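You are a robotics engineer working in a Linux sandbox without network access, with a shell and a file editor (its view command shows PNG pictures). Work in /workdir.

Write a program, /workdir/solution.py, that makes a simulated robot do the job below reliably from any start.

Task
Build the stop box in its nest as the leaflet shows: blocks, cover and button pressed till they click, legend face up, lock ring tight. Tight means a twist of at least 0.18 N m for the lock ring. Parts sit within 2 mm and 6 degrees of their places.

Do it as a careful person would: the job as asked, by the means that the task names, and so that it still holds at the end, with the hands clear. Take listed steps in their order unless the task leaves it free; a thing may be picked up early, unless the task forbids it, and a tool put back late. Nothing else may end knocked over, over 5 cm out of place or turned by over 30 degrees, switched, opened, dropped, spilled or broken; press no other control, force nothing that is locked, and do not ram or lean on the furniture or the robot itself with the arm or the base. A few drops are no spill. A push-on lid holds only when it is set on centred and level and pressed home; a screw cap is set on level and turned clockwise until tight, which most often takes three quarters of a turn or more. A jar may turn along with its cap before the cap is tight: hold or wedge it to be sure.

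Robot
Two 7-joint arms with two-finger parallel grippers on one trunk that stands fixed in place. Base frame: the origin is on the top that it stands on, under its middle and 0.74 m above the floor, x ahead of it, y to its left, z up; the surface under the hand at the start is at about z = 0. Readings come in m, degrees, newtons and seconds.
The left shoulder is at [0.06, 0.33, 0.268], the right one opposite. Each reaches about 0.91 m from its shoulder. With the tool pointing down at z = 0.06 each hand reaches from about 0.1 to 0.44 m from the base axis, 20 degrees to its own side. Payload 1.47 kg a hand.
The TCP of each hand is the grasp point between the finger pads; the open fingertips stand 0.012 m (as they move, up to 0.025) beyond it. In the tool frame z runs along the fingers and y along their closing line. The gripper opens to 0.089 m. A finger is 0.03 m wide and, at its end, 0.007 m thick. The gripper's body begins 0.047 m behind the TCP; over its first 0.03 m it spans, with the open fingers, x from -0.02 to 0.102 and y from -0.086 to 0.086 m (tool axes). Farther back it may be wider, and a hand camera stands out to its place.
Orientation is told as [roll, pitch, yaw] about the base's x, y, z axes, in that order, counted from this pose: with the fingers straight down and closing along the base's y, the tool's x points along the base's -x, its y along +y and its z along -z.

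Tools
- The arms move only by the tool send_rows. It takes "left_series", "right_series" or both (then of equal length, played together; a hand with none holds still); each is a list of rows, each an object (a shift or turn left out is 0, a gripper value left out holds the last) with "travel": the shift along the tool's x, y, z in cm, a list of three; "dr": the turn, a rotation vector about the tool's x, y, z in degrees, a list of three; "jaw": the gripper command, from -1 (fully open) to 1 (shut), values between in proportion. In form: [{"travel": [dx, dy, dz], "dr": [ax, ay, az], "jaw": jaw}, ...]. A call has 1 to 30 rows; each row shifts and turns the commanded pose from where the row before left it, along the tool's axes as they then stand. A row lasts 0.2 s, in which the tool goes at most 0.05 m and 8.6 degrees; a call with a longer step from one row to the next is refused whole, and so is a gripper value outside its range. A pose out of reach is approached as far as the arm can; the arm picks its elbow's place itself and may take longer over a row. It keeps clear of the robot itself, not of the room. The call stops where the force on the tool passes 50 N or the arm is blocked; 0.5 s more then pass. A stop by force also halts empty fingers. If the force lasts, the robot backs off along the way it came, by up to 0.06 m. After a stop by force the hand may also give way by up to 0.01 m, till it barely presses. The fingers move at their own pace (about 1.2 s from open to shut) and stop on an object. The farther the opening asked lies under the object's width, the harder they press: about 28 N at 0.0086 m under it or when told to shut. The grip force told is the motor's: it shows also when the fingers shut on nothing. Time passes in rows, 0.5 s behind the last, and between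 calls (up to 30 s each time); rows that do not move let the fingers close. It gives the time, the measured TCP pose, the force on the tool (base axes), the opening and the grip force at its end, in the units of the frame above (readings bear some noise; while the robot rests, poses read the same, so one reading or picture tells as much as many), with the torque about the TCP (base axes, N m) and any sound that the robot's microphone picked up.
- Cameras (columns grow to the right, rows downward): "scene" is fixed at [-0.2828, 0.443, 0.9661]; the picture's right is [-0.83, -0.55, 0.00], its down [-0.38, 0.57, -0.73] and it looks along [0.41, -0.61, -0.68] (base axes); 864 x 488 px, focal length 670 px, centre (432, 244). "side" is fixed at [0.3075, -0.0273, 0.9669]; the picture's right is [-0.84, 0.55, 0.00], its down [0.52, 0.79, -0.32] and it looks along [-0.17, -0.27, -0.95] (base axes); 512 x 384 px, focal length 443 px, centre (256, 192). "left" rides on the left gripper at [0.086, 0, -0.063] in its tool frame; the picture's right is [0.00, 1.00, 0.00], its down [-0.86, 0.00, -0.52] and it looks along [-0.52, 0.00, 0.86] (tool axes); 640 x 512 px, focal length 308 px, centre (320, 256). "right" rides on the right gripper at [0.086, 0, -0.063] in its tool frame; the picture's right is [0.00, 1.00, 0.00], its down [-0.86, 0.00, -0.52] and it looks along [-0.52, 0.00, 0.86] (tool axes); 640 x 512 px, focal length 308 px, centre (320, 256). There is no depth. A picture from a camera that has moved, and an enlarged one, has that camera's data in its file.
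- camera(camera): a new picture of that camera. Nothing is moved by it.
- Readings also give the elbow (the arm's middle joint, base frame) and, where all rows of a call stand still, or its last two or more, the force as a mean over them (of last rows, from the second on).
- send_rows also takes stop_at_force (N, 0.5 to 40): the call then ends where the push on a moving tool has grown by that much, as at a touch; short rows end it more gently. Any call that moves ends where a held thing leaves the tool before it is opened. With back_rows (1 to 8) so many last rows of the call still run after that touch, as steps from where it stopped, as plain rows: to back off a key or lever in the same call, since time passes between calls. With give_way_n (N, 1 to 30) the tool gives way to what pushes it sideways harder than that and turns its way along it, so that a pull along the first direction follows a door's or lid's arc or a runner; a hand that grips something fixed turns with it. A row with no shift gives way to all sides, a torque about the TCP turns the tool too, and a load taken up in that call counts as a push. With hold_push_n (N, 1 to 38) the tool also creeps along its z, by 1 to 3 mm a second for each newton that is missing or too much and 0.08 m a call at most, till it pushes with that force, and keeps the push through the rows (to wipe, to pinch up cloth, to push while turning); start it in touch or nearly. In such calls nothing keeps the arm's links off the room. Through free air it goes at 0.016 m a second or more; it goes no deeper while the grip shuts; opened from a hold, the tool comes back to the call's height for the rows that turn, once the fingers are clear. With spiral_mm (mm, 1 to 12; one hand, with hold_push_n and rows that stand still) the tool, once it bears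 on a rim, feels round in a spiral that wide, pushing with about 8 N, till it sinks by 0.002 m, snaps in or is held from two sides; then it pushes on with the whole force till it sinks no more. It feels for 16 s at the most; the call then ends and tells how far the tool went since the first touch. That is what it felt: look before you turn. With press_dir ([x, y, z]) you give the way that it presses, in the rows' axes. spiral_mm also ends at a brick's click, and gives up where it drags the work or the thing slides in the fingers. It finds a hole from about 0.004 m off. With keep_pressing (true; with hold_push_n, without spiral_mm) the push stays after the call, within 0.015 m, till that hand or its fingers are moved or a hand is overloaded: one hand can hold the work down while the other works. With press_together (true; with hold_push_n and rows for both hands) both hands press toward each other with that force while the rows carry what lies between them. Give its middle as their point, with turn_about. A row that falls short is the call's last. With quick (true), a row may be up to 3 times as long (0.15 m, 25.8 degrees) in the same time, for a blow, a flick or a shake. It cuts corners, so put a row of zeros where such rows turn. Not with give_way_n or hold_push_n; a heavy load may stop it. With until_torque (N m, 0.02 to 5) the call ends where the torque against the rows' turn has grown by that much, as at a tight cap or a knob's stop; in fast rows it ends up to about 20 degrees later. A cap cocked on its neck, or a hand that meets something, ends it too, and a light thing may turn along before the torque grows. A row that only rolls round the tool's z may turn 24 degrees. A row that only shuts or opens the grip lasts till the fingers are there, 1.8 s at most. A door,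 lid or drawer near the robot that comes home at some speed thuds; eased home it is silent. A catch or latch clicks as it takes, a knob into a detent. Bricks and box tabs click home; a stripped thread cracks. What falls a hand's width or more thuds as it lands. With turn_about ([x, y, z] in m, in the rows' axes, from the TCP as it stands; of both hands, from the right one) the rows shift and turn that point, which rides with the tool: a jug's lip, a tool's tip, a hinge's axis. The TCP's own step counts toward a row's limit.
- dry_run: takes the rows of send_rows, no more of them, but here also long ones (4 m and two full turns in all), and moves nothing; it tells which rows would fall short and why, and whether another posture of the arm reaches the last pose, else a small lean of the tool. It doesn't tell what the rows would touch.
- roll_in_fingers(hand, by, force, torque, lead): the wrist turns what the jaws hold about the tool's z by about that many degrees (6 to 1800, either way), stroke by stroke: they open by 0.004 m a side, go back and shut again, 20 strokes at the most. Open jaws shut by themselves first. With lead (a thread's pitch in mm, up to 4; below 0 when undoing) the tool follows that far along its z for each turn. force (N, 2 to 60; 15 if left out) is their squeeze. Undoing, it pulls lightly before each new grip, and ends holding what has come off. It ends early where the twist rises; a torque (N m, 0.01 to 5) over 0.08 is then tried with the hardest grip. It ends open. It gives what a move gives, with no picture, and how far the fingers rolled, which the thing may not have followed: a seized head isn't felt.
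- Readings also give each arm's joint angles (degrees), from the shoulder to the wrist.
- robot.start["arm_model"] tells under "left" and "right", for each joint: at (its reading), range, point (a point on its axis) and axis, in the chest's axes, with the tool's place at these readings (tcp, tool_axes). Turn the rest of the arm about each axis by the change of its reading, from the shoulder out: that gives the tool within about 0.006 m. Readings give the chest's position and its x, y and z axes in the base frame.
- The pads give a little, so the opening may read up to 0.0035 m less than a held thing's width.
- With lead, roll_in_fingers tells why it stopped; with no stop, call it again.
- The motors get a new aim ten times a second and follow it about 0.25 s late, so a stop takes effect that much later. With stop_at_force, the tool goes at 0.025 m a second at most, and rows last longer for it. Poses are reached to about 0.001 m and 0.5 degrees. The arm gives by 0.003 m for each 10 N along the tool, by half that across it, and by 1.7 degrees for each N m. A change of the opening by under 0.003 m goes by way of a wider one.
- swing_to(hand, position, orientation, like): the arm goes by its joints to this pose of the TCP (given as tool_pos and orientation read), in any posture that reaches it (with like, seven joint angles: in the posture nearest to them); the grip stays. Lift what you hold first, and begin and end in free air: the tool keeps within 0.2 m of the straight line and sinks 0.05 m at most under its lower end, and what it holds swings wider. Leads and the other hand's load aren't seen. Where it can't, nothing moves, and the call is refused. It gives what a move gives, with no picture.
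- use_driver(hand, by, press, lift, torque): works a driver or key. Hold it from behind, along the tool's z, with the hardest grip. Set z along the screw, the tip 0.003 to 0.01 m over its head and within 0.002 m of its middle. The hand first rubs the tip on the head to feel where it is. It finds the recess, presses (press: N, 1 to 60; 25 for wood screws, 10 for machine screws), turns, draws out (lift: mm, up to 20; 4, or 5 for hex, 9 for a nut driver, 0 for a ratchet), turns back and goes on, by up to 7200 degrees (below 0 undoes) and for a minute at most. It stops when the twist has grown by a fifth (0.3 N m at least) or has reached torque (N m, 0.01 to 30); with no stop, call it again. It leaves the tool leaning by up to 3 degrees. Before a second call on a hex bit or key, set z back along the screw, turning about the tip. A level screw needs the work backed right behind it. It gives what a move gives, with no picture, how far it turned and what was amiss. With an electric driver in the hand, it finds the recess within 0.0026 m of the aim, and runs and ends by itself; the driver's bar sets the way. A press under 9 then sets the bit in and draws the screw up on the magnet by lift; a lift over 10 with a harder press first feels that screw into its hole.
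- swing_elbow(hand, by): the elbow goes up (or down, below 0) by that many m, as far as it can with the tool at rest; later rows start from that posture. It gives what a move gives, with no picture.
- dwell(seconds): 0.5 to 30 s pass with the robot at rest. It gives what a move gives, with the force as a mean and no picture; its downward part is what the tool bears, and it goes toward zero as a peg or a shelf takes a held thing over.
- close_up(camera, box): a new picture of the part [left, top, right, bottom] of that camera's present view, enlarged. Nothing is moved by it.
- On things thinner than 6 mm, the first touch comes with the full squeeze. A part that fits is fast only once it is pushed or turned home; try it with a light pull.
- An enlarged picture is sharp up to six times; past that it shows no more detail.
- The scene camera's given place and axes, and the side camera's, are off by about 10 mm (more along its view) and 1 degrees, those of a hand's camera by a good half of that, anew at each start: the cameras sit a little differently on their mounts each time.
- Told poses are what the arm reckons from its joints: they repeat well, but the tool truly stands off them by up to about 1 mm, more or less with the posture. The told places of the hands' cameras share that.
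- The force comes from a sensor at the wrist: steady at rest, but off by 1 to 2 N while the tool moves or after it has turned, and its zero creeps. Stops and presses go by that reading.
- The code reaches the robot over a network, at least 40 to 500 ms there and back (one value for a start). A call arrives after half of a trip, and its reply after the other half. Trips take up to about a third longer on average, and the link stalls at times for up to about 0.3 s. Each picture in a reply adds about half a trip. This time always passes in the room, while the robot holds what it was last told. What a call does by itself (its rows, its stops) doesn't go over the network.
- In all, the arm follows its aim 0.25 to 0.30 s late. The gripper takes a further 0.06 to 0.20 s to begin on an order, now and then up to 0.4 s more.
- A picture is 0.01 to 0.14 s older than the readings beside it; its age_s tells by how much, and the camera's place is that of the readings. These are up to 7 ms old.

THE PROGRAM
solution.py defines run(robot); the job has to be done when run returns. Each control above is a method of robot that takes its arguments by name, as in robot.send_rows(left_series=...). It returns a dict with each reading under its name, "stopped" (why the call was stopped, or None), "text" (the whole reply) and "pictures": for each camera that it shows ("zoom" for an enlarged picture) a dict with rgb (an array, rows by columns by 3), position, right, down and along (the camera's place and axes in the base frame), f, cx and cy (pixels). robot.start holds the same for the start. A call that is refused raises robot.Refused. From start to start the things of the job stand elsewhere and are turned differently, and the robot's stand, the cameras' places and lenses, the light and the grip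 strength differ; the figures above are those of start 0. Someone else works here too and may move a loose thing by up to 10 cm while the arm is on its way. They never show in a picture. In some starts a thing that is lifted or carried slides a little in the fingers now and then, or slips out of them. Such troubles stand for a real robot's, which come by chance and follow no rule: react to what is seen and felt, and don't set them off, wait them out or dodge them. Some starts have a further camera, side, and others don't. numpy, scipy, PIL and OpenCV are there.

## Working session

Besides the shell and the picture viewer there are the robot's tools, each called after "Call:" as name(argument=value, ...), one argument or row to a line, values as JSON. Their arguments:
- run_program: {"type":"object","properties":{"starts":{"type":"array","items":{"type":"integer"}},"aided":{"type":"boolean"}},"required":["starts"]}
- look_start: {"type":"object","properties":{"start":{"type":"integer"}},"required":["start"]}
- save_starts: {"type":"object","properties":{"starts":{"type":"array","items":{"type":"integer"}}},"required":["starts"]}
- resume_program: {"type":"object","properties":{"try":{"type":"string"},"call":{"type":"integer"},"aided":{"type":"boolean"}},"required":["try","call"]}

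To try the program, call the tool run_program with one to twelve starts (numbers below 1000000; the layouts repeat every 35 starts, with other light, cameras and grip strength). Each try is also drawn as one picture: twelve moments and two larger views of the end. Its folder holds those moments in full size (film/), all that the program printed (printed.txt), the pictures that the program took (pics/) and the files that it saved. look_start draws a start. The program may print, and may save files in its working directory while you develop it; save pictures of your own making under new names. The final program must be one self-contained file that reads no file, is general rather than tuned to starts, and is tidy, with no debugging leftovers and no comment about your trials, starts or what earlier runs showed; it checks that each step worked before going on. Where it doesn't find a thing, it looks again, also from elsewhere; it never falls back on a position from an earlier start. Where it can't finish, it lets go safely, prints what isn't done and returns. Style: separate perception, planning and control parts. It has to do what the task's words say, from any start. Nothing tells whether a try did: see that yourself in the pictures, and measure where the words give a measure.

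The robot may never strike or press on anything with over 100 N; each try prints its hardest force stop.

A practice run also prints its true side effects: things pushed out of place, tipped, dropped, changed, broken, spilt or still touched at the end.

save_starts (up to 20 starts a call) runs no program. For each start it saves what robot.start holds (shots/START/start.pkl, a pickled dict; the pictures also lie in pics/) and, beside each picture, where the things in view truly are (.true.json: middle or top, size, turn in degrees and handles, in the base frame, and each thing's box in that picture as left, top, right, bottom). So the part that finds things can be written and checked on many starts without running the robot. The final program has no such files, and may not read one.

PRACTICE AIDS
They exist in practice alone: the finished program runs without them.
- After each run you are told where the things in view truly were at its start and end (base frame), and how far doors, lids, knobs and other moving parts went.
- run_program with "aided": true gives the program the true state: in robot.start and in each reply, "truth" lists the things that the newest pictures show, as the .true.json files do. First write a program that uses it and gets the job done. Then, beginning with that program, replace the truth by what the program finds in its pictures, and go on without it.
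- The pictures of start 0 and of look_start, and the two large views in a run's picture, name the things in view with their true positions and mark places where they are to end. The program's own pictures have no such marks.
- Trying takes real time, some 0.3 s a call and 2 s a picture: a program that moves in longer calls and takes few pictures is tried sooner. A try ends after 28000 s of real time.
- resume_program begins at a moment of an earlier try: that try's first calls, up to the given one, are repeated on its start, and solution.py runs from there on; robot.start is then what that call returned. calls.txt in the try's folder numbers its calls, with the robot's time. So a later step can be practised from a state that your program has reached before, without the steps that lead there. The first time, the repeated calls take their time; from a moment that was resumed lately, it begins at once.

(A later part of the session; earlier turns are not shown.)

```bash
cd /workdir && wc -l src/*.py && cat src/00_head.py src/10_shapes.py src/20_view.py
```

```text
  120 src/00_head.py
  151 src/10_shapes.py
  224 src/20_view.py
  127 src/25_kinds.py
   99 src/30_find.py
   42 src/35_room.py
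  121 src/36_measure.py
  166 src/37_locate.py
   67 src/40_chain.py
  246 src/45_plan.py
  136 src/50_arm.py
  240 src/60_hands.py
  230 src/70_job.py
 1969 total
"""Builds the emergency stop box in its nest.

Lengths are in mm and angles in degrees; only the class Arm speaks the robot's units.
A pose is a 4 x 4 matrix, in the base frame unless its name says otherwise.
"""
import heapq
import re
from collections import Counter
from dataclasses import dataclass
from functools import cached_property, partial
from itertools import combinations, product
from operator import itemgetter

import cv2
import numpy as np
from scipy import ndimage
from scipy.optimize import linear_sum_assignment
from scipy.spatial import ConvexHull, cKDTree
from scipy.spatial.transform import Rotation

SCORE = itemgetter(0)  # of a pair that begins with its score


# ======================================================================================
# Geometry
# ======================================================================================

def shift(x=0.0, y=0.0, z=0.0):
    pose = np.eye(4)
    pose[:3, 3] = x, y, z
    return pose


def turn(x=0.0, y=0.0, z=0.0):
    """The turn given by a rotation vector."""
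    pose = np.eye(4)
    pose[:3, :3] = cv2.Rodrigues(np.radians([x, y, z]))[0]
    return pose


def motion(vector):
    """A shift followed by a turn, from six numbers."""
    return shift(*vector[:3]) @ turn(*vector[3:6])


def inverse(pose):
    back = np.eye(4)
    back[:3, :3] = pose[:3, :3].T
    back[:3, 3] = -pose[:3, :3].T @ pose[:3, 3]
    return back


def moved(pose, points):
    return np.asarray(points, float) @ pose[:3, :3].T + pose[:3, 3]


def turn_between(first, second):
    """The rotation vector from one pose to another, in the axes of the first."""
    return Rotation.from_matrix(first[:3, :3].T @ second[:3, :3]).as_rotvec(degrees=True)


def angle_between(first, second):
    return np.linalg.norm(turn_between(first, second))


def distance(first, second):
    return np.linalg.norm(first[:3, 3] - second[:3, 3])


def blend(first, second, share):
    between = first @ turn(*turn_between(first, second) * share)
    between[:3, 3] += (second[:3, 3] - first[:3, 3]) * share
    return between


def heading(pose):
    return np.degrees(np.arctan2(pose[1, 0], pose[0, 0]))


def lean(pose):
    """How far a pose's z axis is from straight up."""
    return np.degrees(np.arccos(np.clip(pose[2, 2], -1, 1)))


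def wrap(angle, period=360):
    return (angle + period / 2) % period - period / 2


def box(xs, ys, zs, chamfer=0.0):
    """The corners of a box, given by its two limits along each axis."""
    corners = np.array([(x, y, z) for x in xs for y in ys for z in zs], float)
    if not chamfer:
        return corners
    inward = np.sign(corners.mean(0) - corners) * chamfer
    return np.vstack([corners + inward * (1 - axis) for axis in np.eye(3)])


def lathe(*profile, sides=48):
    """The corners of a body round the z axis, from (radius, height) pairs."""
    angles = np.linspace(0, 2 * np.pi, sides, endpoint=False)
    return np.array([(r * np.cos(a), r * np.sin(a), z) for r, z in profile for a in angles])


def at_height(pose, height):
    return shift(z=height - pose[2, 3]) @ pose


def stood(pose):
    """The nearest pose that stands upright on the table."""
    return shift(*pose[:2, 3]) @ turn(z=heading(pose))


POINT_DOWN = turn(y=180)


def hand_at(x, y, z, side, tilt=0.0):
    """The tool pointing down with its camera toward side; a tilt leans the wrist the camera's way."""
    return shift(x, y, z) @ turn(z=side) @ turn(y=tilt) @ turn(z=180) @ POINT_DOWN


# ======================================================================================
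# Shapes of the parts and of the hand
# ======================================================================================

class Solid:
    """A union of convex pieces that tells which of its edges an eye sees.

    Blank pieces hide edges but have none of their own. Marks are further edges, each a closed or
    open line of points with the direction that it faces. A bore is given by its two rims.
    """

    def __init__(self, pieces, blanks=(), marks=(), bore=(), creases=False, spacing=1.5):
        self.pieces = list(pieces) + list(blanks)
        self.bore = bore
        self.corners = np.vstack(self.pieces)
        self.middle = (self.corners.min(0) + self.corners.max(0)) / 2
        self.radius = np.linalg.norm(self.corners - self.middle, axis=1).max()
        hulls = [ConvexHull(piece) for piece in self.pieces]
        self.planes = [np.unique(hull.equations.round(6), axis=0) for hull in hulls]
        lines = [line for hull in hulls[:len(pieces)] for line in self._hull_edges(hull, creases)]
        for points, facing in marks:
            points = np.asarray(points, float)
            lines += [(a, b, facing, facing, True) for a, b in zip(points, points[1:])]
        samples = []
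        for a, b, left, right, sharp in lines:
            length = np.linalg.norm(b - a)
            count = int(round(length / spacing + 0.2))
            samples += [np.r_[a + (b - a) * (i + 0.5) / count, (b - a) / length, left, right, sharp]
                        for i in range(count)]
        self.samples = np.array(samples).reshape(-1, 13)

    @staticmethod
    def _hull_edges(hull, creases):
        for face, neighbours in enumerate(hull.neighbors):
            for other in neighbours[neighbours > face]:
                left, right = hull.equations[[face, other], :3]
                if left @ right < 0.9999:
                    a, b = hull.points[np.intersect1d(hull.simplices[face], hull.simplices[other])]
                    yield a, b, left, right, creases and left @ right < 0.6

    @cached_property
    def cloud(self):
        """Points that fill the solid."""
        points = [self.corners]
        for piece, planes in zip(self.pieces, self.planes):
            steps = [slice(low + 0.1, high - 0.1, 1j * (2 + (high - low) // 5))
                     for low, high in zip(piece.min(0), piece.max(0))]
            grid = np.mgrid[tuple(steps)].reshape(3, -1).T
            points.append(grid[(grid @ planes[:, :3].T + planes[:, 3]).max(1) < 0])
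        return np.vstack(points)

    def crossed(self, points, eye):
        """For each line of sight: whether the solid lies before the point, and whether behind it."""
        before, behind = np.zeros((2, len(points)), bool)
        for planes in self.planes:
            height = points @ planes[:, :3].T + planes[:, 3] + 0.05
            slope = (eye - points) @ planes[:, :3].T + 1e-12
            reach = -height / slope
            enter = np.where(slope < 0, reach, -np.inf).max(1)
            leave = np.where(slope > 0, reach, np.inf).min(1)
            before |= (enter < leave) & (leave > 0)
            behind |= (enter < leave) & (leave <= 0)
        return before, behind

    def edges(self, eye):
        """Points on the visible edges, their directions, their outward normals, which are outline."""
        points, along, left, right = (self.samples[:, i:i + 3] for i in (0, 3, 6, 9))
        sight = eye - points
        sight /= np.linalg.norm(sight, axis=1, keepdims=True)
        faces = np.stack([(left * sight).sum(1), (right * sight).sum(1)])
        contour = faces.prod(0) < 0
        chosen = np.flatnonzero(contour | (faces.min(0) > 0.15) & (self.samples[:, 12] > 0))
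        before, behind = self.crossed(points[chosen], eye)
        chosen, behind = chosen[~before], behind[~before]
        return points[chosen], along[chosen], (left + right)[chosen], contour[chosen] & ~behind


UP = (0, 0, 1)


def circle(radius, height):
    points = lathe((radius, height))
    return np.vstack([points, points[:1]])


def along_x(points):
    return moved(turn(y=90), points)


def rim_marks():
    """The edges of the base's rim: the inner ones, and the outer ones as seen from across the base."""
    marks = []
    for wall in (turn(z=angle) for angle in (0, 90, 180, 270)):
        for ends in ((-28, -13), (13, 28)):
            marks.append((moved(wall, [(31.15, y, 36) for y in ends]), UP))
            marks.append((moved(wall, [(34.15, y, 36) for y in ends]), moved(wall, (-0.93, 0, -0.37))))
    return marks


def slot_marks():
    """The sides of the slot, on both faces of its wall and across the rim."""
    marks = []
    for y in (-10, 10):
        marks += [([(31, y, 20), (31, y, 35)], (-1, 0, 0)), ([(34, y, 20), (34, y, 35)], (1, 0, 0)),
                  ([(31, y, 36), (34, y, 36)], UP)]
    return marks


# Each part stands on z = 0 of its own frame. The base's frame lies on the table under its middle,
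# with x toward the slot; the gland's lies under its groove, with x toward its nose.
BLOCK = Solid([box((-6.05, 6.05), (-17.1, 17.1), (0, 40.4), 1.1)], blanks=[box((-2.5, 2.5), (-4, 4), (39, 44))])
GLAND = Solid([box((-4.7, -1.7), (-13.1, 13.1), (0, 20.7)), box((1.7, 4.7), (-13.1, 13.1), (0, 20.7)),
               along_x(lathe((11.65, 4.7), (11.65, 21), sides=6) @ turn(z=30)[:3, :3]) + (0, 0, 10.1),
               along_x(lathe((8.7, 21), (8.7, 26), (3.7, 29.2), sides=32)) + (0, 0, 10.1)],
              blanks=[box((-1.8, 1.8), (-9.7, 9.7), (0, 20.7))], creases=True)
COVER = Solid([box((-34.15, 34.15), (-34.15, 34.15), (5.2, 33.4), 1.5),
               lathe((11.1, 33.4), (11.1, 45.6), (10.1, 47), sides=32)],
              blanks=[lathe((5, 47), (5, 61), sides=12)])
LEGEND = Solid([lathe((28.7, 0), (29.25, 0.55), (29.25, 2.35), (28.7, 2.9), sides=72)],
               bore=(circle(11.3, 0), circle(11.3, 2.9)))
RING = Solid([lathe((16.1, 0), (16.1, 10))], marks=[(circle(12.4, 10), UP), (circle(12.4, 0), (0, 0, -1))],
             bore=(circle(10, 0), circle(10, 10)), creases=True)
BUTTON = Solid([lathe((20.2, 12.5), (20.2, 21.5), (15, 26.5), (8, 27.7), (2, 28), sides=64),
                lathe((10.4, 0), (10.4, 12.5), sides=32)])
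WALLS = [moved(turn(z=angle), box((31, 34.5), (-34.5, 34.5), (6, 36))) for angle in (0, 90, 180, 270)]
NEST = Solid([box((-55.35, 55.35), (-55.35, 55.35), (0, 6))],
             blanks=[*WALLS, box((-40, 40), (-40, 40), (6, 16))], spacing=3)
STAND = Solid([], blanks=[box((-28, 28), (-28, 28), (0, 7)), lathe((16, 7), (16, 16), sides=12),
                          lathe((11, 16), (11, 22), sides=12)])
RIM = Solid([], blanks=[box((-30, 30), (-30, 30), (6, 7))], marks=rim_marks(), spacing=2)
SLOT = Solid([], blanks=[box((-30, 30), (-30, 30), (6, 7))], marks=slot_marks(), spacing=1)
TRUNK = Solid([], blanks=[lathe((50, 0), (50, 62), sides=24), box((-60, 78), (-26, 26), (100, 127)),
                          lathe((20, 0), (20, 600), sides=12)])

FULL_GAP = 88.7
CAMERA_MOUNT = shift(86, 0, -63) @ turn(y=-31.16) @ turn(z=90)


def fingertip(gap):
    """How far the fingertips stand beyond the TCP: they swing on links of 55 mm."""
    return np.sqrt(55 ** 2 - (35.47 - (FULL_GAP - gap) / 2) ** 2) - 31.04


def fingers(gap):
    """The two fingers in the tool's frame."""
    tip, inner = fingertip(gap), gap / 2
    one = [box((-14.5, 14.5), (inner, inner + 6), (tip - 37, tip)),
           box((-16, 16), (inner + 5, inner + 12), (tip - 45, tip - 16)),
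           box((-18, 18), (inner + 3, inner + 24), (tip - 80, tip - 38))]
    return Solid([], blanks=one + [piece * (1, -1, 1) for piece in one])

# ======================================================================================
# Perception: pictures, and fitting shapes to their edges
# ======================================================================================

BRIGHTNESS = np.full((1, 3), 0.577, np.float32)
HUE = np.array([(1, -1, 0), (0.5, 0.5, -1), (0.12, 0.12, 0.12)], np.float32)


TABLE, RED, GREEN, YELLOW, GREY, WHITE, SHADE, OTHER, HIDDEN, DARK = range(10)


def tints(picture):
    """How bright each pixel is, how pale (against green) and how warm, as logarithms."""
    red, green, blue = np.moveaxis(np.log(picture + 8), -1, 0)
    return green, red + blue - 2 * green, red - blue


def commonest(first, second):
    counts, firsts, seconds = np.histogram2d(first, second, 120, ((-0.8, 0.4), (-0.6, 0.6)))
    row, column = np.unravel_index(ndimage.gaussian_filter(counts, 2).argmax(), counts.shape)
    return firsts[row:row + 2].mean(), seconds[column:column + 2].mean()


class Camera:
    """What has been learnt of a hand's camera: how it sits on the hand, and how it shows colours."""

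    def __init__(self):
        self.mount = CAMERA_MOUNT
        self.calibrated = False
        self.table_tint = self.contrast = None

    def learn_colours(self, views):
        """Notes the tint of the green table, and how far that is from the tint of white things."""
        bright, pale, warm = tints(np.vstack([view.smooth[::2, ::2].reshape(-1, 3) for view in views]))
        brightest = bright + pale / 2 > np.percentile(bright + pale / 2, 93)
        white = commonest(pale[brightest], warm[brightest])
        greenish = (pale < white[0] - 0.09) & (np.abs(warm - white[1]) < 0.15)
        self.table_tint = commonest(pale[greenish], warm[greenish])
        self.contrast = np.clip(white[0] - self.table_tint[0], 0.12, 0.3)

    def colour_classes(self, picture, shadow_width):
        """Names each pixel's colour, relative to the table around it: that undoes wide shadows."""
        bright, pale, warm = tints(picture)
        pale, warm = (pale - self.table_tint[0]) / self.contrast, (warm - self.table_tint[1]) / self.contrast
        likely = (np.abs(pale + 0.45) < 0.95) & (np.abs(warm) < 0.55)
        bright = bright - (np.median(bright[likely]) if likely.any() else bright.mean())
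        weight = ndimage.uniform_filter(likely + 0.005, shadow_width)
        bright, pale, warm = (layer - ndimage.uniform_filter(layer * likely, shadow_width) / weight
                              for layer in (bright, pale, warm))
        grey = (np.abs(pale - 1.4) < 0.85) & (np.abs(warm - 0.3) < 1)
        table = (np.abs(pale) < 0.9) & (np.abs(warm) < 0.7)
        tests = {RED: (pale > 1.6) & (warm > 1.6), GREEN: (pale < -0.8) & (np.abs(warm) < -0.6 * pale),
                 YELLOW: (pale < 1.2) & (warm > np.clip(1.15 - 2 * bright, 0.8, 2.2)),
                 WHITE: grey & (bright > 0.2), DARK: grey & (bright < -0.15) & (warm < 0.33), GREY: grey,
                 SHADE: table & (bright < -0.27), TABLE: table}
        return np.select(list(tests.values()), list(tests), OTHER).astype(np.uint8)


class View:
    """A picture from a hand's camera, with the pose of the tool and the gap of the fingers."""

    def __init__(self, picture, tool, gap, camera):
        self.rgb = np.asarray(picture["rgb"])
        self.smooth = cv2.GaussianBlur(self.rgb.astype(np.float32), (0, 0), 1.0)
        self.size = np.array(self.rgb.shape[1::-1])
        self.focal = picture["f"]
        self.centre = np.array([picture["cx"], picture["cy"]]) - 0.5
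        self.tool, self.gap, self.camera = tool, gap, camera
        self.fingers = fingers(gap)

    @property
    def pose(self):
        return self.tool @ self.camera.mount

    def pixels(self, in_camera):
        return self.centre + self.focal * in_camera[..., :2] / np.maximum(in_camera[..., 2:], 1.0)

    def project(self, points):
        return self.pixels(moved(inverse(self.pose), points))

    def on_level(self, pixels, height):
        """Where the lines of sight through pixels meet a level plane."""
        flat = (np.asarray(pixels, float) - self.centre) / self.focal
        rays = np.concatenate([flat, np.ones_like(flat[..., :1])], -1) @ self.pose[:3, :3].T
        return self.pose[:3, 3] + rays * (height - self.pose[2, 3]) / np.minimum(rays[..., 2:], -1e-6)

    def scale(self, point):
        """Pixels to a millimetre at a point."""
        return self.focal / max(moved(inverse(self.pose), point)[2], 1.0)

    def inside(self, pixels, margin=3):
        return ((pixels >= margin) & (pixels < self.size - margin)).all(-1)

    @cached_property
    def colours(self):
        colours = self.camera.colour_classes(self.smooth, int(60 * self.focal / self.pose[2, 3]))
        colours[grown(self.silhouette(self.fingers, self.tool), 12)] = HIDDEN
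        return colours

    def silhouette(self, solid, pose, corner=(0, 0), size=None, zoom=1.0):
        """The pixels that a solid covers, in the whole picture or in a window of it."""
        place = inverse(self.pose) @ pose

        def filled(*pieces):
            mask = np.zeros((self.size if size is None else size)[::-1], np.uint8)
            for piece in pieces:
                pixels = np.round((self.pixels(moved(place, piece)) * zoom - corner) * 16).astype(np.int32)
                cv2.fillConvexPoly(mask, cv2.convexHull(pixels), 1, cv2.LINE_8, 4)
            return mask > 0

        mask = filled(*solid.pieces)
        return mask & ~(filled(solid.bore[0]) & filled(solid.bore[1])) if solid.bore else mask

    def edges(self, solid, pose, screens=()):
        """The edges of a solid that this view shows; screens are (solid, pose) pairs that hide."""
        eye = self.pose[:3, 3]
        points, along, outward, outline = solid.edges(moved(inverse(pose), eye))
        world = moved(pose, points)
        pixels = self.project(world)
        seen = self.inside(pixels)
        for screen, place in [(self.fingers, self.tool), *screens]:
            back = inverse(place)
            seen &= ~screen.crossed(moved(back, world), moved(back, eye))[0]
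        step = self.project(moved(pose, points + 0.1 * along)) - pixels
        normals = step[:, ::-1] * (1, -1) / (np.linalg.norm(step, axis=1, keepdims=True) + 1e-9)
        away = self.project(moved(pose, points + 0.1 * outward)) - pixels
        normals *= np.where((normals * away).sum(1) < 0, -1, 1)[:, None]
        return Edges(points[seen], pixels[seen], normals[seen], outline[seen], seen.mean() if len(seen) else 0)


@dataclass
class Edges:
    points: np.ndarray
    pixels: np.ndarray
    normals: np.ndarray
    outline: np.ndarray
    share_seen: float


def grown(mask, pixels):
    return cv2.distanceTransform((~mask).view(np.uint8), cv2.DIST_L2, 3) <= pixels


def closed(mask, pixels):
    return ~grown(~grown(mask, pixels), pixels)


def sample(image, pixels):
    flat = pixels.reshape(len(pixels), -1, 2).astype(np.float32)
    values = cv2.remap(image, flat[..., 0], flat[..., 1], cv2.INTER_LINEAR, borderMode=cv2.BORDER_REPLICATE)
    return values.reshape(pixels.shape[:-1] + image.shape[2:])


def edge_strengths(view, edges, offsets, channels):
    """The change of colour across each edge, at these offsets along its normal."""
    steps = np.r_[offsets[0] - 1, offsets[0] - 0.5, offsets, offsets[-1] + 0.5, offsets[-1] + 1]
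    across = edges.normals[:, None, None] * steps[:, None, None]
    beside = edges.normals[:, None, None, ::-1] * (1, -1) * np.array([-2.0, 0, 2])[:, None]
    profile = sample(view.smooth, edges.pixels[:, None, None] + across + beside).mean(2) @ channels.T
    return np.linalg.norm(profile[:, 4:] - profile[:, :-4], axis=2)


def find_edges(view, edges, reach, channels):
    """The offset of the clearest edge within reach pixels of each expected one, and whether there is one."""
    offsets = np.arange(-np.ceil(reach) - 1, np.ceil(reach) + 1.1, 0.5)
    strength = edge_strengths(view, edges, offsets, channels)
    peak = (strength[:, 1:-1] >= strength[:, :-2]) & (strength[:, 1:-1] >= strength[:, 2:])
    best = (peak * strength[:, 1:-1] * np.exp(-(offsets[1:-1] / (reach + 1)) ** 2)).argmax(1)
    rows = np.arange(len(best))
    before, top, after = (strength[rows, best + i] for i in range(3))
    fraction = np.clip(0.5 * (before - after) / (before - 2 * top + after - 1e-9), -0.5, 0.5)
    return offsets[best + 1] + 0.5 * fraction, peak[rows, best] & (top > 4)


@dataclass
class Sight:
    """A solid in a view; place gives its pose in the camera's frame from the unknowns of a fit."""
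    view: View
    solid: Solid
    place: object
    channels: np.ndarray
    screens: tuple = ()
    slack: float = 0.12


def fit_edges(sights, spread, reaches, start=None):
    """Finds the unknowns that lay the solids' edges on those of the pictures.

    spread is how far each unknown is expected from zero, reaches how far (mm) edges are sought in each
    round. Returns the unknowns and, for each sight, the share of its edges that were met.
    """
    spread = np.asarray(spread, float)
    unknowns = np.zeros(len(spread)) if start is None else np.array(start, float)

    def measure(sight, reach):
        pose = sight.view.pose @ sight.place(unknowns)
        edges = sight.view.edges(sight.solid, pose, sight.screens)
        if len(edges.points) < 8:
            return None
        scale = sight.view.scale(moved(pose, sight.solid.middle))
        offsets, found = find_edges(sight.view, edges, reach * scale, sight.channels)
        return sight, edges, offsets, found, scale

    for reach in reaches:
        slopes, misses = [np.zeros((0, len(spread)))], [np.zeros(0)]
        for sight, edges, offsets, found, scale in filter(None, (measure(sight, reach) for sight in sights)):
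            tolerance = max(reach * scale / 3, sight.slack * scale, 0.5)
            nudged = [sight.view.pixels(moved(sight.place(unknowns + nudge), edges.points)) - edges.pixels
                      for nudge in 0.01 * np.eye(len(spread))]
            slopes.append((nudged * edges.normals).sum(2).T[found] / 0.01 / tolerance)
            misses.append(offsets[found] / tolerance)
        slopes, misses, step = np.vstack(slopes), np.concatenate(misses), np.zeros(len(spread))
        for _ in range(15):
            weighted = slopes.T * 0.25 / (1 + (misses - slopes @ step) ** 2)
            step = np.linalg.solve(weighted @ slopes + np.diag(spread ** -2.0),
                                   weighted @ misses - unknowns / spread ** 2)
        unknowns = unknowns + step
    shares = []
    for sight in sights:
        target = measure(sight, 0.6)
        shares.append(np.mean(target[3] & (np.abs(target[2]) < 0.35 * target[4] + 0.5)) if target else 0.0)
    return unknowns, shares
```

```bash
cd /workdir && cat src/25_kinds.py src/30_find.py src/35_room.py
```

```text
# ======================================================================================
# The things of the job
# ======================================================================================

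@dataclass
class Grip:
    """How a part is held to fit it: where the fingertips go and to which side the camera stands, in its frame."""
    tips: tuple
    side: float
    width: float

    @property
    def tool(self):
        return hand_at(*self.tips, self.side) @ shift(z=-fingertip(self.width))


@dataclass
class Faces:
    """Two opposite faces by which a part can be moved. Their frame lies midway, with y from one to the other."""
    frame: np.ndarray
    width: float
    size: tuple

    @cached_property
    def points(self):
        x, z = np.mgrid[-0.45:0.45:7j, -0.45:0.45:7j].reshape(2, -1)
        return moved(self.frame, np.c_[x * self.size[0], 0 * x, z * self.size[1]])


def diameters(height, width, size):
    return [Faces(shift(z=height) @ turn(z=angle), width, size) for angle in range(0, 180, 15)]


@dataclass(eq=False)
class Kind:
    """A kind of thing: how it looks and how it is held."""
    name: str
    solid: Solid
    colours: tuple = ()  # the main one first
    channels: np.ndarray = None
    period: int = 0  # the least turn about its z axis that leaves its shape the same; 0 for a round one
    grips: tuple = ()
    faces: tuple = ()
    flip: np.ndarray = None  # a half turn that leaves its outline about the same
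    rolls: tuple = (np.eye(4),)  # other turns that hardly change its outline
    marks: tuple = ()  # points that look dark and tell its sides apart, the ways they face, and the marks' width
    lettered: bool = False
    supports: tuple = (0,)  # the heights at which it may be laid out

    def period_at(self, pose):
        """The least turn on the table that leaves it the same as it lies."""
        return self.period if abs(pose[2, 2]) > 0.999 else 360

    def alike(self, pose):
        """The poses in which it fills the same space."""
        return [pose @ turn(z=angle) for angle in range(0, 360, self.period or 15)]

    def turn_between(self, first, second):
        """The angle between two poses, leaving out turns that do not change its outline."""
        return min(angle_between(first, pose) for side in (second, second @ self.flip) for pose in self.alike(side))


@dataclass(eq=False)
class Thing:
    kind: Kind
    pose: np.ndarray
    exact: bool = False  # whether the pose was measured from several sides

    @property
    def middle(self):
        return moved(self.pose, self.kind.solid.middle)

    @property
    def cloud(self):
        return moved(self.pose, self.kind.solid.cloud)


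def flip_at(height):
    return shift(z=2 * height) @ turn(x=180)


def spots(xs, ys, z, facing=UP):
    points = np.array([(x, y, z) for x in xs for y in ys], float)
    return points, np.tile(facing, (len(points), 1))


def round_spots(radius, height):
    points = lathe((radius, height), sides=16)
    return points, points * (1, 1, 0) / radius + (0, 0, 0.3)


def marks(width, *groups):
    return *(np.vstack(column) for column in zip(*groups)), width


BLOCK_TRAITS = dict(
    grips=[Grip((7, 0, 31), 0, 34)],
    faces=[Faces(shift(z=20), 34, (12, 40)), Faces(shift(z=20) @ turn(z=90), 12, (34, 40))],
    flip=flip_at(20.2),
    marks=marks(0, spots((-1, 1), (-2, 2), 44), *(spots([2.5 * way], (-2, 0, 2), 42, (way, 0, 0)) for way in (1, -1)),
                *(spots((-1.2, 0, 1.2), [4 * way], 42, (0, way, 0)) for way in (1, -1))))
KINDS = {kind.name: kind for kind in (
    Kind("nest", NEST, (WHITE, GREY, DARK), HUE, 90),
    Kind("stand", STAND),
    Kind("rim", RIM, channels=BRIGHTNESS),
    Kind("red block", BLOCK, (RED,), HUE, 180, **BLOCK_TRAITS),
    Kind("green block", BLOCK, (GREEN,), HUE, 180, **BLOCK_TRAITS),
    Kind("gland", GLAND, (DARK, GREY, SHADE), BRIGHTNESS, 360,
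         grips=[Grip((21.5, 0, 3.5), side, 23.1) for side in (180, 0)],
         faces=[Faces(shift(z=10.3), 26, (9, 20)), Faces(shift(8, 0, 10.3) @ turn(x=90), 20.5, (25, 11)),
                Faces(shift(12.2, 0, 10.1) @ turn(z=90), 33.8, (7, 7))],
         rolls=[shift(z=10.25) @ turn(x=angle) @ shift(z=-10.25) for angle in range(0, 180, 15)],
         flip=flip_at(10.25), marks=marks(1.5, spots((-1.9, 1.9), range(-8, 9, 2), 0, (0, 0, -1)))),
    Kind("cover", COVER, (YELLOW,), HUE, 90,
         grips=[Grip((0, 0, 14), 0, 68)], faces=[Faces(shift(z=20) @ turn(z=angle), 68, (40, 26)) for angle in (0, 90)],
         flip=flip_at(19.3), marks=marks(0, round_spots(11.1, 41))),
    Kind("legend", LEGEND, (YELLOW,), HUE, 0,
         grips=[Grip((0, 0, -1.5), 0, 58)], faces=diameters(1.5, 58, (6, 3)), flip=flip_at(1.45), supports=(16, 0),
         lettered=True,
         marks=marks(1.5, spots(range(-15, 16, 2), (20.5, 22), 2.9), spots(range(-9, 10, 2), (-21.5, -18.5), 2.9))),
    Kind("ring", RING, (DARK, GREY, SHADE), BRIGHTNESS, 0,
         grips=[Grip((0, 0, 3), 0, 32.8)], faces=diameters(5, 32.8, (5, 10)), flip=flip_at(5)),
    Kind("button", BUTTON, (RED,), HUE, 0,
         grips=[Grip((0, 0, 10), 0, 39.6)], faces=diameters(17, 39.6, (5, 9)),
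         flip=flip_at(17.5), marks=marks(11, spots((-2, 2), (-2, 2), 0, (0, 0, -1)))))}


# ======================================================================================
# Perception: finding things by their colour and outline
# ======================================================================================

LEAST_MATCH = 0.52


def overlap(view, kind, pose):
    """How well a thing's silhouette agrees with the patch of its colour, from 0 to 1; None if hidden."""
    middle = moved(pose, kind.solid.middle)
    scale, pixel = view.scale(middle), view.project(middle)
    if not view.inside(pixel):
        return None
    half = int(1.5 * scale * kind.solid.radius) + 5
    corner = pixel.astype(int) - half
    colours = cv2.warpAffine(view.colours, np.c_[np.eye(2), -corner], (2 * half, 2 * half),
                             flags=cv2.INTER_NEAREST, borderValue=HIDDEN)
    shape = view.silhouette(kind.solid, pose, corner, colours.shape)
    seen, own = shape & (colours != HIDDEN), np.any([colours == colour for colour in kind.colours], axis=0)
    if seen.sum() < 0.7 * shape.sum():
        return None
    return (own & seen).sum() / (seen | own & grown(shape, 2 + 0.25 * half)).sum()


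def match(views, kind, pose):
    """The mean overlap in the views that show the place. Of several views two must; one may disagree."""
    overlaps = sorted(share for share in (overlap(view, kind, pose) for view in views) if share is not None)
    overlaps = overlaps[len(overlaps) > 2:]
    return sum(overlaps) / max(len(overlaps), min(len(views), 2))


def patches(view, kind):
    """The middles of the patches of a kind's colour that have a fitting size and lie on the table."""
    count, patch, boxes, middles = cv2.connectedComponentsWithStats(np.isin(view.colours, kind.colours).view(np.uint8))
    for index in np.flatnonzero(boxes[1:, 4] > 25) + 1:
        across = 2 * kind.solid.radius * view.scale(view.on_level(middles[index], 10))
        if 0.3 < boxes[index, 2:4].max() / across < 1.5:
            left, top, width, height = boxes[index, :4]
            window = np.s_[max(top - 8, 0):top + height + 8, max(left - 8, 0):left + width + 8]
            own = patch[window] == index
            if np.mean(np.isin(view.colours[window][grown(own, 7) & ~grown(own, 3)], (TABLE, SHADE))) > 0.3:
                yield middles[index]


def settle(views, kind, pose):
    """Turns and shifts a thing on the table to where it matches the views best."""
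    def altered(x, y, angle):
        middle = moved(pose, kind.solid.middle)
        return shift(*middle + (x, y, 0)) @ turn(z=angle) @ shift(*-middle) @ pose

    period = kind.period_at(pose)
    best, pose = max(((match(views, kind, altered(0, 0, angle)), altered(0, 0, angle))
                      for angle in np.arange(0, period or 1, 15)), key=SCORE)
    for step in (4, 2, 1):
        steps = step * np.diag([1, 1, 3])[:3 if period else 2]
        for _ in range(6):
            score, nearby = max(((match(views, kind, altered(*move)), altered(*move)) for move in (*steps, *-steps)),
                                key=SCORE)
            if score <= best:
                break
            best, pose = score, nearby
    return best, pose


def candidates(views, kind):
    """Each place where a thing of this kind may lie, with its match."""
    for support in kind.supports:
        tried, rest = [], shift(z=support)
        middle = moved(rest, kind.solid.middle)
        for view in views:
            for pixel in patches(view, kind):
                place = view.on_level(pixel, middle[2])
                pose = shift(*place - middle) @ rest
                if all(np.linalg.norm(place - other) > 12 for other in tried) and match(views, kind, pose) > 0.15:
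                    tried.append(place)
                    score, pose = settle(views, kind, pose)
                    if score > LEAST_MATCH:
                        yield score, Thing(kind, pose)


def find_things(views, wanted, known=()):
    """The best matches for a list of kinds, each at a place of its own, away from the known things."""
    def together(first, second):
        return np.linalg.norm((first.middle - second.middle)[:2]) < 22

    places = []
    for score, thing in sorted((pair for kind in dict.fromkeys(wanted) for pair in candidates(views, kind)),
                               key=SCORE, reverse=True):
        if not any(together(thing, other) for other in known):
            place = next((place for place in places if any(together(thing, other) for _, other in place.values())), {})
            if not place:
                places.append(place)
            thing.score = score  #D
            place.setdefault(thing.kind, (score, thing))
    scores = np.array([[place.get(kind, [0])[0] for place in places] for kind in wanted])
    return [places[column][wanted[row]][1] for row, column in zip(*linear_sum_assignment(-scores ** 2))
            if scores[row, column]]


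class Room:
    """What stands on the table besides the job's things: the space that no picture has shown to be empty."""
    CELL, LEVEL, TALLEST = 8, 12, 300

    def __init__(self, views, things):
        self.cells = np.moveaxis(np.mgrid[-160:800:self.CELL, -880:600:self.CELL], 0, -1).astype(float)
        self.heights = np.full(self.cells.shape[:2], self.TALLEST)
        for view in views:
            self.carve(view, self.clear_pixels(view, things))
        lowest = ndimage.minimum_filter(self.heights, 3)
        layers = [np.insert(self.cells[(lowest <= level) & (level <= self.heights)], 2, level, axis=1)
                  for level in range(self.LEVEL, self.TALLEST + 1, self.LEVEL)]
        self.cloud = np.vstack([TRUNK.cloud, *layers])

    def height_at(self, point):
        cell = np.round((point[:2] - self.cells[0, 0]) / self.CELL).astype(int)
        return self.heights[tuple(np.clip(cell, 0, np.subtract(self.heights.shape, 1)))]

    def forget(self, thing):
        """Clears the bump that a part left in the map while it was not known."""
        if self.height_at(thing.middle) > 0:
            reach = thing.kind.solid.radius + 15
            self.cloud = self.cloud[np.linalg.norm((self.cloud - thing.middle) * (1, 1, 0.4), axis=1) > reach]

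    @staticmethod
    def clear_pixels(view, things):
        """Where a view shows the table with its white tape, or a known thing with its shadow."""
        scale = view.focal / view.pose[2, 3]
        clear = ~closed(view.colours != TABLE, 4)
        for thing in things:
            clear |= grown(view.silhouette(thing.kind.solid, thing.pose), 8 * scale)
        clear |= closed(clear, 18 * scale) & np.isin(view.colours, (WHITE, GREY, DARK))
        return closed(clear, 6 * scale) & (view.colours != HIDDEN)

    def carve(self, view, clear):
        for level in range(0, self.TALLEST, self.LEVEL):
            pixels = view.project(np.insert(self.cells, 2, level, axis=2)).round().astype(int)
            empty = view.inside(pixels) & (self.heights > level)
            empty[empty] = clear[pixels[empty][:, 1], pixels[empty][:, 0]]
            self.heights[empty] = level
```

```bash
cd /workdir && cat src/36_measure.py src/37_locate.py
```

```text
# ======================================================================================
# Perception: exact poses from close views
# ======================================================================================

def calibrate(camera, nest, near, far):
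    """Finds how the camera sits on the hand, from views of the nest with the hand turned both ways.

    Returns the pose of the nest, with x toward the slot of the base, and the share of edges met.
    """
    def mount(values):
        return CAMERA_MOUNT @ motion(values[:6])

    def plate(values):
        return nest @ shift(*values[6:8]) @ turn(z=values[8])

    def base(values):
        return plate(values) @ shift(*values[9:11]) @ turn(z=values[11])

    def sights(views, solid, place, channels, **options):
        return [Sight(view, solid, lambda values, tool=view.tool: inverse(tool @ mount(values)) @ place(values),
                      channels, **options) for view in views]

    spread, values = (5, 5, 8, 0.5, 0.5, 0.5, 15, 15, 5, 0.5, 0.5, 0.5), None
    outlines = sights(near, NEST, plate, HUE) + sights(far, NEST, plate, HUE, slack=2.0)
    for reach in (15, 12, 10, 8, 6, 4, 3, 2, 1.2, 1, 0.7, 0.5, 0.5):
        rims = sights(near, RIM, base, BRIGHTNESS) if reach < 1.5 else []
        values, shares = fit_edges(outlines + rims, spread, [reach], values)
        camera.mount = mount(values)

    def slot_edges(pose):
        seen = [(view, view.edges(SLOT, pose)) for view in near]
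        return sum(np.minimum(edge_strengths(view, edges, np.arange(-2, 2.1, 0.5), BRIGHTNESS).max(1), 15).sum()
                   for view, edges in seen if len(edges.points))

    side = max((turn(z=angle) for angle in (0, 90, 180, 270)), key=lambda side: slot_edges(base(values) @ side))
    camera.debug = values, sorted(slot_edges(base(values) @ turn(z=a)) for a in (0, 90, 180, 270))  #D
    return plate(values) @ side, np.mean(shares[:len(near)])


FIXED = 0.01


def fit_pose(view, kind, pose, spread, reaches, frame=None, screens=()):
    """Moves a thing till its edges fit a view; returns the share of them that were met, and its pose.

    spread is how far it is expected to shift along the axes of a frame and to turn about them.
    """
    frame = shift(*moved(pose, kind.solid.middle)) if frame is None else frame
    back, rest = inverse(view.pose) @ frame, inverse(frame) @ pose
    sight = Sight(view, kind.solid, lambda values: back @ motion(values) @ rest, kind.channels, screens)
    values, shares = fit_edges([sight], spread, reaches)
    note("fit", kind.name, values, round(shares[0], 2))  #D
    return shares[0], frame @ motion(values) @ rest


def snap_to_edges(view, kind, pose):
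    """Shifts and turns a thing on the table to where its edges meet the strongest ones of the picture."""
    middle = moved(pose, kind.solid.middle)
    shifts, step = np.mgrid[-9:10, -9:10, :1].reshape(3, -1).T, 0.7 * view.scale(middle)
    options = []
    for angle in range(0, kind.period_at(pose) or 1, 5):
        turned = shift(*middle) @ turn(z=angle) @ shift(*-middle) @ pose
        edges = view.edges(kind.solid, turned)
        if len(edges.points):
            pixels = view.project(moved(turned, edges.points) + shifts[:, None])
            change = sample(view.smooth, pixels + step * edges.normals) - sample(view.smooth, pixels - step * edges.normals)
            scores = np.sqrt(np.minimum(np.linalg.norm(change @ kind.channels.T, axis=2), 50)).mean(1)
            options.append((scores.max(), shift(*shifts[scores.argmax()]) @ turned))
    return max(options, key=SCORE, default=(0, pose))[1]


def measure_on_table(view, thing):
    """The exact pose of a thing that lies about where it was last seen, or None if it does not."""
    kind = thing.kind
    score, pose = settle([view], kind, thing.pose)
    note("settle", kind.name, round(score, 2), pose[:2, 3] - thing.pose[:2, 3])  #D
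    if score < LEAST_MATCH:
        return None
    spread = (2, 2, FIXED, FIXED, FIXED, 6 if kind.period_at(pose) else FIXED)
    share, pose = fit_pose(view, kind, snap_to_edges(view, kind, pose), spread, (1.5, 1, 0.7, 0.5))
    return pose if share > 0.4 else None


def measure_in_hand(view, kind, held):
    """The pose of a held part in the tool's frame; it may have slid and swung between the pads."""
    pads = view.tool @ shift(z=fingertip(view.gap) - 6)
    share, pose = 0, None
    for slide, swing, reaches in ((0.5, 0.25, (1.5,)), (2, 1, (3, 2)), (6, 10, (8, 6, 4, 3, 2))):
        if share < 0.85:
            fit = fit_pose(view, kind, view.tool @ held, (slide, 0.3, slide, 0.25, swing, 0.25), (*reaches, 1.2, 0.7, 0.4), pads)
            share, pose = fit if fit[0] > share + 0.1 else (share, pose)
    return inverse(view.tool) @ pose if share > 0.35 else None


def measure_box(view, landmark, screens):
    """The pose of the box, which has a little play in its nest, from the edges of its rim or its cover."""
    spread = (0.8, 0.8, FIXED, FIXED, FIXED, 0.6)
    share, pose = fit_pose(view, landmark.kind, landmark.pose, spread, (1.2, 0.7, 0.4), screens=screens)
    return pose if share > 0.35 else landmark.pose


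def screens(things, but):
    """The solids that may hide a thing."""
    return [(thing.kind.solid, thing.pose) for thing in things
            if thing.kind is not but.kind or distance(thing.pose, but.pose) > 8]


def is_at(thing, pose):
    """Whether a part is at a place, as nearly as pictures tell."""
    offset, period = inverse(pose) @ thing.pose, thing.kind.period
    return np.hypot(*offset[:2, 3]) < 2.5 and abs(offset[2, 3]) < 5 and lean(offset) < 6 \
        and not (period and abs(wrap(heading(offset), period)) > 6)


def sits_there(view, thing, screens):
    """Whether a view shows a part at its place."""
    spread = (1.5, 1.5, 2, FIXED, FIXED, 2 if thing.kind.period else FIXED)
    share, pose = fit_pose(view, thing.kind, thing.pose, spread, (2, 1.2, 0.7, 0.4), screens=screens)
    return share > 0.45 and is_at(Thing(thing.kind, pose), thing.pose)


# ======================================================================================
# Perception: parts that have fallen or been moved, and may lie any way up
# ======================================================================================

def evidence(view, kind, known):
    """The pixels of a kind's colour that belong to no known thing, and how much the others speak against it."""
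    own, covered = view.colours == kind.colours[0], np.zeros(view.colours.shape, bool)
    for thing in known:
        if view.inside(view.project(thing.middle), -200):
            shape = grown(view.silhouette(thing.kind.solid, thing.pose), 2.5 * view.scale(thing.middle))
            covered |= shape
            if thing.kind.colours[:1] == kind.colours[:1]:
                own &= ~shape
    if GREY in kind.colours:
        own |= (view.colours == GREY) & ~covered & grown(ndimage.binary_opening(own), 5 * view.focal / view.pose[2, 3])
    unsure = covered | np.isin(view.colours, (*kind.colours, SHADE, DARK))
    return own, np.where(own | (view.colours == HIDDEN), 0, np.where(unsure, 0.4, 1))


def strays(views, kind, known):
    """Points at which two or more views show a patch of a kind's colour, each with how plainly they do."""
    masks, radius = [evidence(view, kind, known)[0] for view in views], kind.solid.radius
    fills = [ndimage.uniform_filter(mask * np.float32(1), int(1.5 * radius * view.focal / view.pose[2, 3]))
             for view, mask in zip(views, masks)]
    for view, mask in zip(views, masks):
        _, _, boxes, middles = cv2.connectedComponentsWithStats(closed(mask, 2).view(np.uint8))
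        for (_, _, width, height, area), pixel in zip(boxes[1:], middles[1:]):
            points = np.array([view.on_level(pixel, level) for level in range(3, 110, 4)])
            across = 2 * radius * view.scale(points[0])
            if 0.25 < max(width, height) / across < 2 and area > max(0.025 * across ** 2, 15):
                agreed = sum((sample(fill, other.project(points)[None])[0] * other.inside(other.project(points))
                              for other, fill in zip(views, fills) if other is not view), np.zeros(len(points)))
                if agreed.max() > 0.06:
                    yield agreed.max() * min(area / across ** 2, 0.25), points[agreed.argmax()]


class Cutout:
    """A small copy of the evidence that a view gives round a point."""
    RADIUS, SIZE = 22, 80

    def __init__(self, view, kind, point, known):
        self.view, self.kind = view, kind
        self.zoom = self.RADIUS / (view.scale(point) * kind.solid.radius)
        self.corner = view.project(point) * self.zoom - self.SIZE / 2
        self.own, self.against = (
            cv2.warpAffine(ndimage.uniform_filter(layer.astype(np.float32), 3), np.c_[self.zoom * np.eye(2), -self.corner],
                           (self.SIZE, self.SIZE)) for layer in evidence(view, kind, known))
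        grid, middle = np.mgrid[:self.SIZE, :self.SIZE][::-1].T.swapaxes(0, 1), np.full(2, self.SIZE / 2)
        for _ in range(6):
            near = self.own * (np.linalg.norm(grid - middle, axis=2) < 1.2 * self.RADIUS)
            middle = (np.tensordot(near, grid) + middle) / (near.sum() + 1)
        self.own, self.middle = near, (middle + self.corner) / self.zoom

    def overlap(self, pose):
        shape = self.view.silhouette(self.kind.solid, pose, self.corner, self.own.shape, self.zoom)
        return self.own[shape].sum() / (self.own.sum() + self.against[shape].sum() + 20)


def crossing(cutouts, near):
    """The point nearest to the lines of sight through the middles of the patches."""
    weights, target = 0.01 * np.eye(3), 0.01 * np.asarray(near)
    for cutout in cutouts:
        eye = cutout.view.pose[:3, 3]
        ray = cutout.view.on_level(cutout.middle, 0) - eye
        across = np.eye(3) - np.outer(ray, ray) / (ray @ ray)
        weights, target = weights + across, target + across @ eye
    return np.linalg.solve(weights, target)


def attitudes(kind):
    """Turns that bring a shape into every attitude, about 16 degrees apart."""
    for index in range(80 if kind.period else 160):
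        leant = turn(z=137.5 * index) @ turn(y=np.degrees(np.arccos(1 - (index + 0.5) / 80)))
        yield from (leant @ turn(z=spin) for spin in range(0, kind.period or 1, 15))


def outline_poses(views, kind, point, known):
    """The few poses whose silhouettes agree best with the views, and a function that rates a pose by that."""
    for _ in range(2):
        cutouts = [Cutout(view, kind, point, known) for view in views]
        point = crossing(cutouts, point)
    centre = shift(*kind.solid.cloud[len(kind.solid.corners):].mean(0))

    def rate(pose):
        return np.mean([cutout.overlap(pose) for cutout in cutouts])

    def climb(pose):
        best = rate(pose)
        for step in (3, 1.5, 0.7):
            for move in np.tile(np.vstack([np.eye(6), -np.eye(6)]) * step * (1, 1, 1, 3, 3, 3), (3, 1)):
                nearby = pose @ centre @ motion(move) @ inverse(centre)
                score = rate(nearby)
                best, pose = (score, nearby) if score > best else (best, pose)
        return pose

    starts = []
    for pose in sorted((shift(*point) @ turned @ inverse(centre) for turned in attitudes(kind)), key=rate, reverse=True):
        if len(starts) < 8 and not any(kind.turn_between(pose, other) < 25 for other in starts):
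            starts.append(pose)
    return sorted(map(climb, starts), key=rate, reverse=True)[:3], rate


def fit_freely(views, kind, pose, screens):
    """Fits a thing to the edges of several views, free in all directions; returns their share and the pose."""
    frame = pose @ shift(*kind.solid.middle)

    def place(values):
        return frame @ motion(values) @ shift(*-kind.solid.middle)

    sights = [Sight(view, kind.solid, lambda values, back=inverse(view.pose): back @ place(values), kind.channels,
                    screens, slack=0.3) for view in views]
    values, shares = fit_edges(sights, (2, 2, 2, 6, 6, 6 if kind.period else FIXED), (2.5, 2, 1.5, 1, 0.7))
    return np.mean(shares), place(values)


def darkness(view, width):
    """How much each pixel looks like part of a dark mark that many pixels wide; with no width, like black plastic."""
    if not width:
        return np.select([view.colours == colour for colour in (DARK, GREY, SHADE)], [1, 0.7, 0.4]).astype(np.float32)
    depth = ndimage.black_tophat(np.log(view.smooth.max(2) + 8), int(1.5 * width) + 3)
    return np.minimum(ndimage.maximum_filter(depth, 4) / 0.4, 1)


def marks_seen(views, kind, poses):
    """For each pose, how dark the views are where its marks would show; 0 if they would be hidden."""
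    points, normals, width = kind.marks
    totals = np.zeros(len(poses))
    for view in views:
        dark = darkness(view, width * view.scale(poses[0][:3, 3]))
        for index, pose in enumerate(poses):
            eye = moved(inverse(pose), view.pose[:3, 3])
            sight = (eye - points) / np.linalg.norm(eye - points, axis=1, keepdims=True)
            seen = ((sight * normals).sum(1) > 0.2) & ~kind.solid.crossed(points, eye)[0]
            totals[index] += np.mean(seen * (sample(dark, view.project(moved(pose, points))[None])[0] - 0.4))
    return totals / len(views)


def locate(views, kind, point, known, guesses=()):
    """The part that several close views show at about a point, or None."""
    if len(views) < 2:
        return None
    point = max(strays(views, kind, known), default=(0, point),
                key=lambda stray: stray[0] / (20 + np.linalg.norm((stray[1] - point)[:2])))[1]
    poses, rate = outline_poses(views, kind, point, known)
    hiding = [(thing.kind.solid, thing.pose) for thing in known]

    def fitted(pose):
        share, pose = fit_freely(views, kind, pose, hiding)
        sunk = max(-1.5 - moved(pose, kind.solid.corners)[:, 2].min(), 0)
        note("   option share %.2f iou %.2f sunk %.1f lean %.0f" % (share, rate(pose), sunk, lean(pose)))  #D
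        return share + rate(pose) - 0.05 * sunk, pose

    def with_marks(score, pose):
        turned = [pose @ turn(z=angle) for angle in range(0, 360, 3 if kind.lettered else 360)]
        marks = marks_seen(views, kind, turned) if kind.marks else np.array([0.1 * pose[2, 2]])
        note("   marks %.2f lean %.0f" % (marks.max(), lean(pose)))  #D
        return score + 1.2 * marks.max(), turned[marks.argmax()]

    best = max(map(fitted, [*(pose @ roll for pose in poses for roll in kind.rolls), *guesses]), key=SCORE)
    score, pose = max(with_marks(*best), with_marks(*fitted(best[1] @ kind.flip)), key=SCORE)
    note("locate", kind.name, "%.2f %.2f" % (score, best[0]), moved(pose, kind.solid.middle), "lean %.1f" % lean(pose))  #D
    if best[0] < 1.1:
        return None
    return Thing(kind, stood(pose)) if lean(pose) < 4 and abs(pose[2, 3]) < 2.5 else Thing(kind, pose, exact=True)
```

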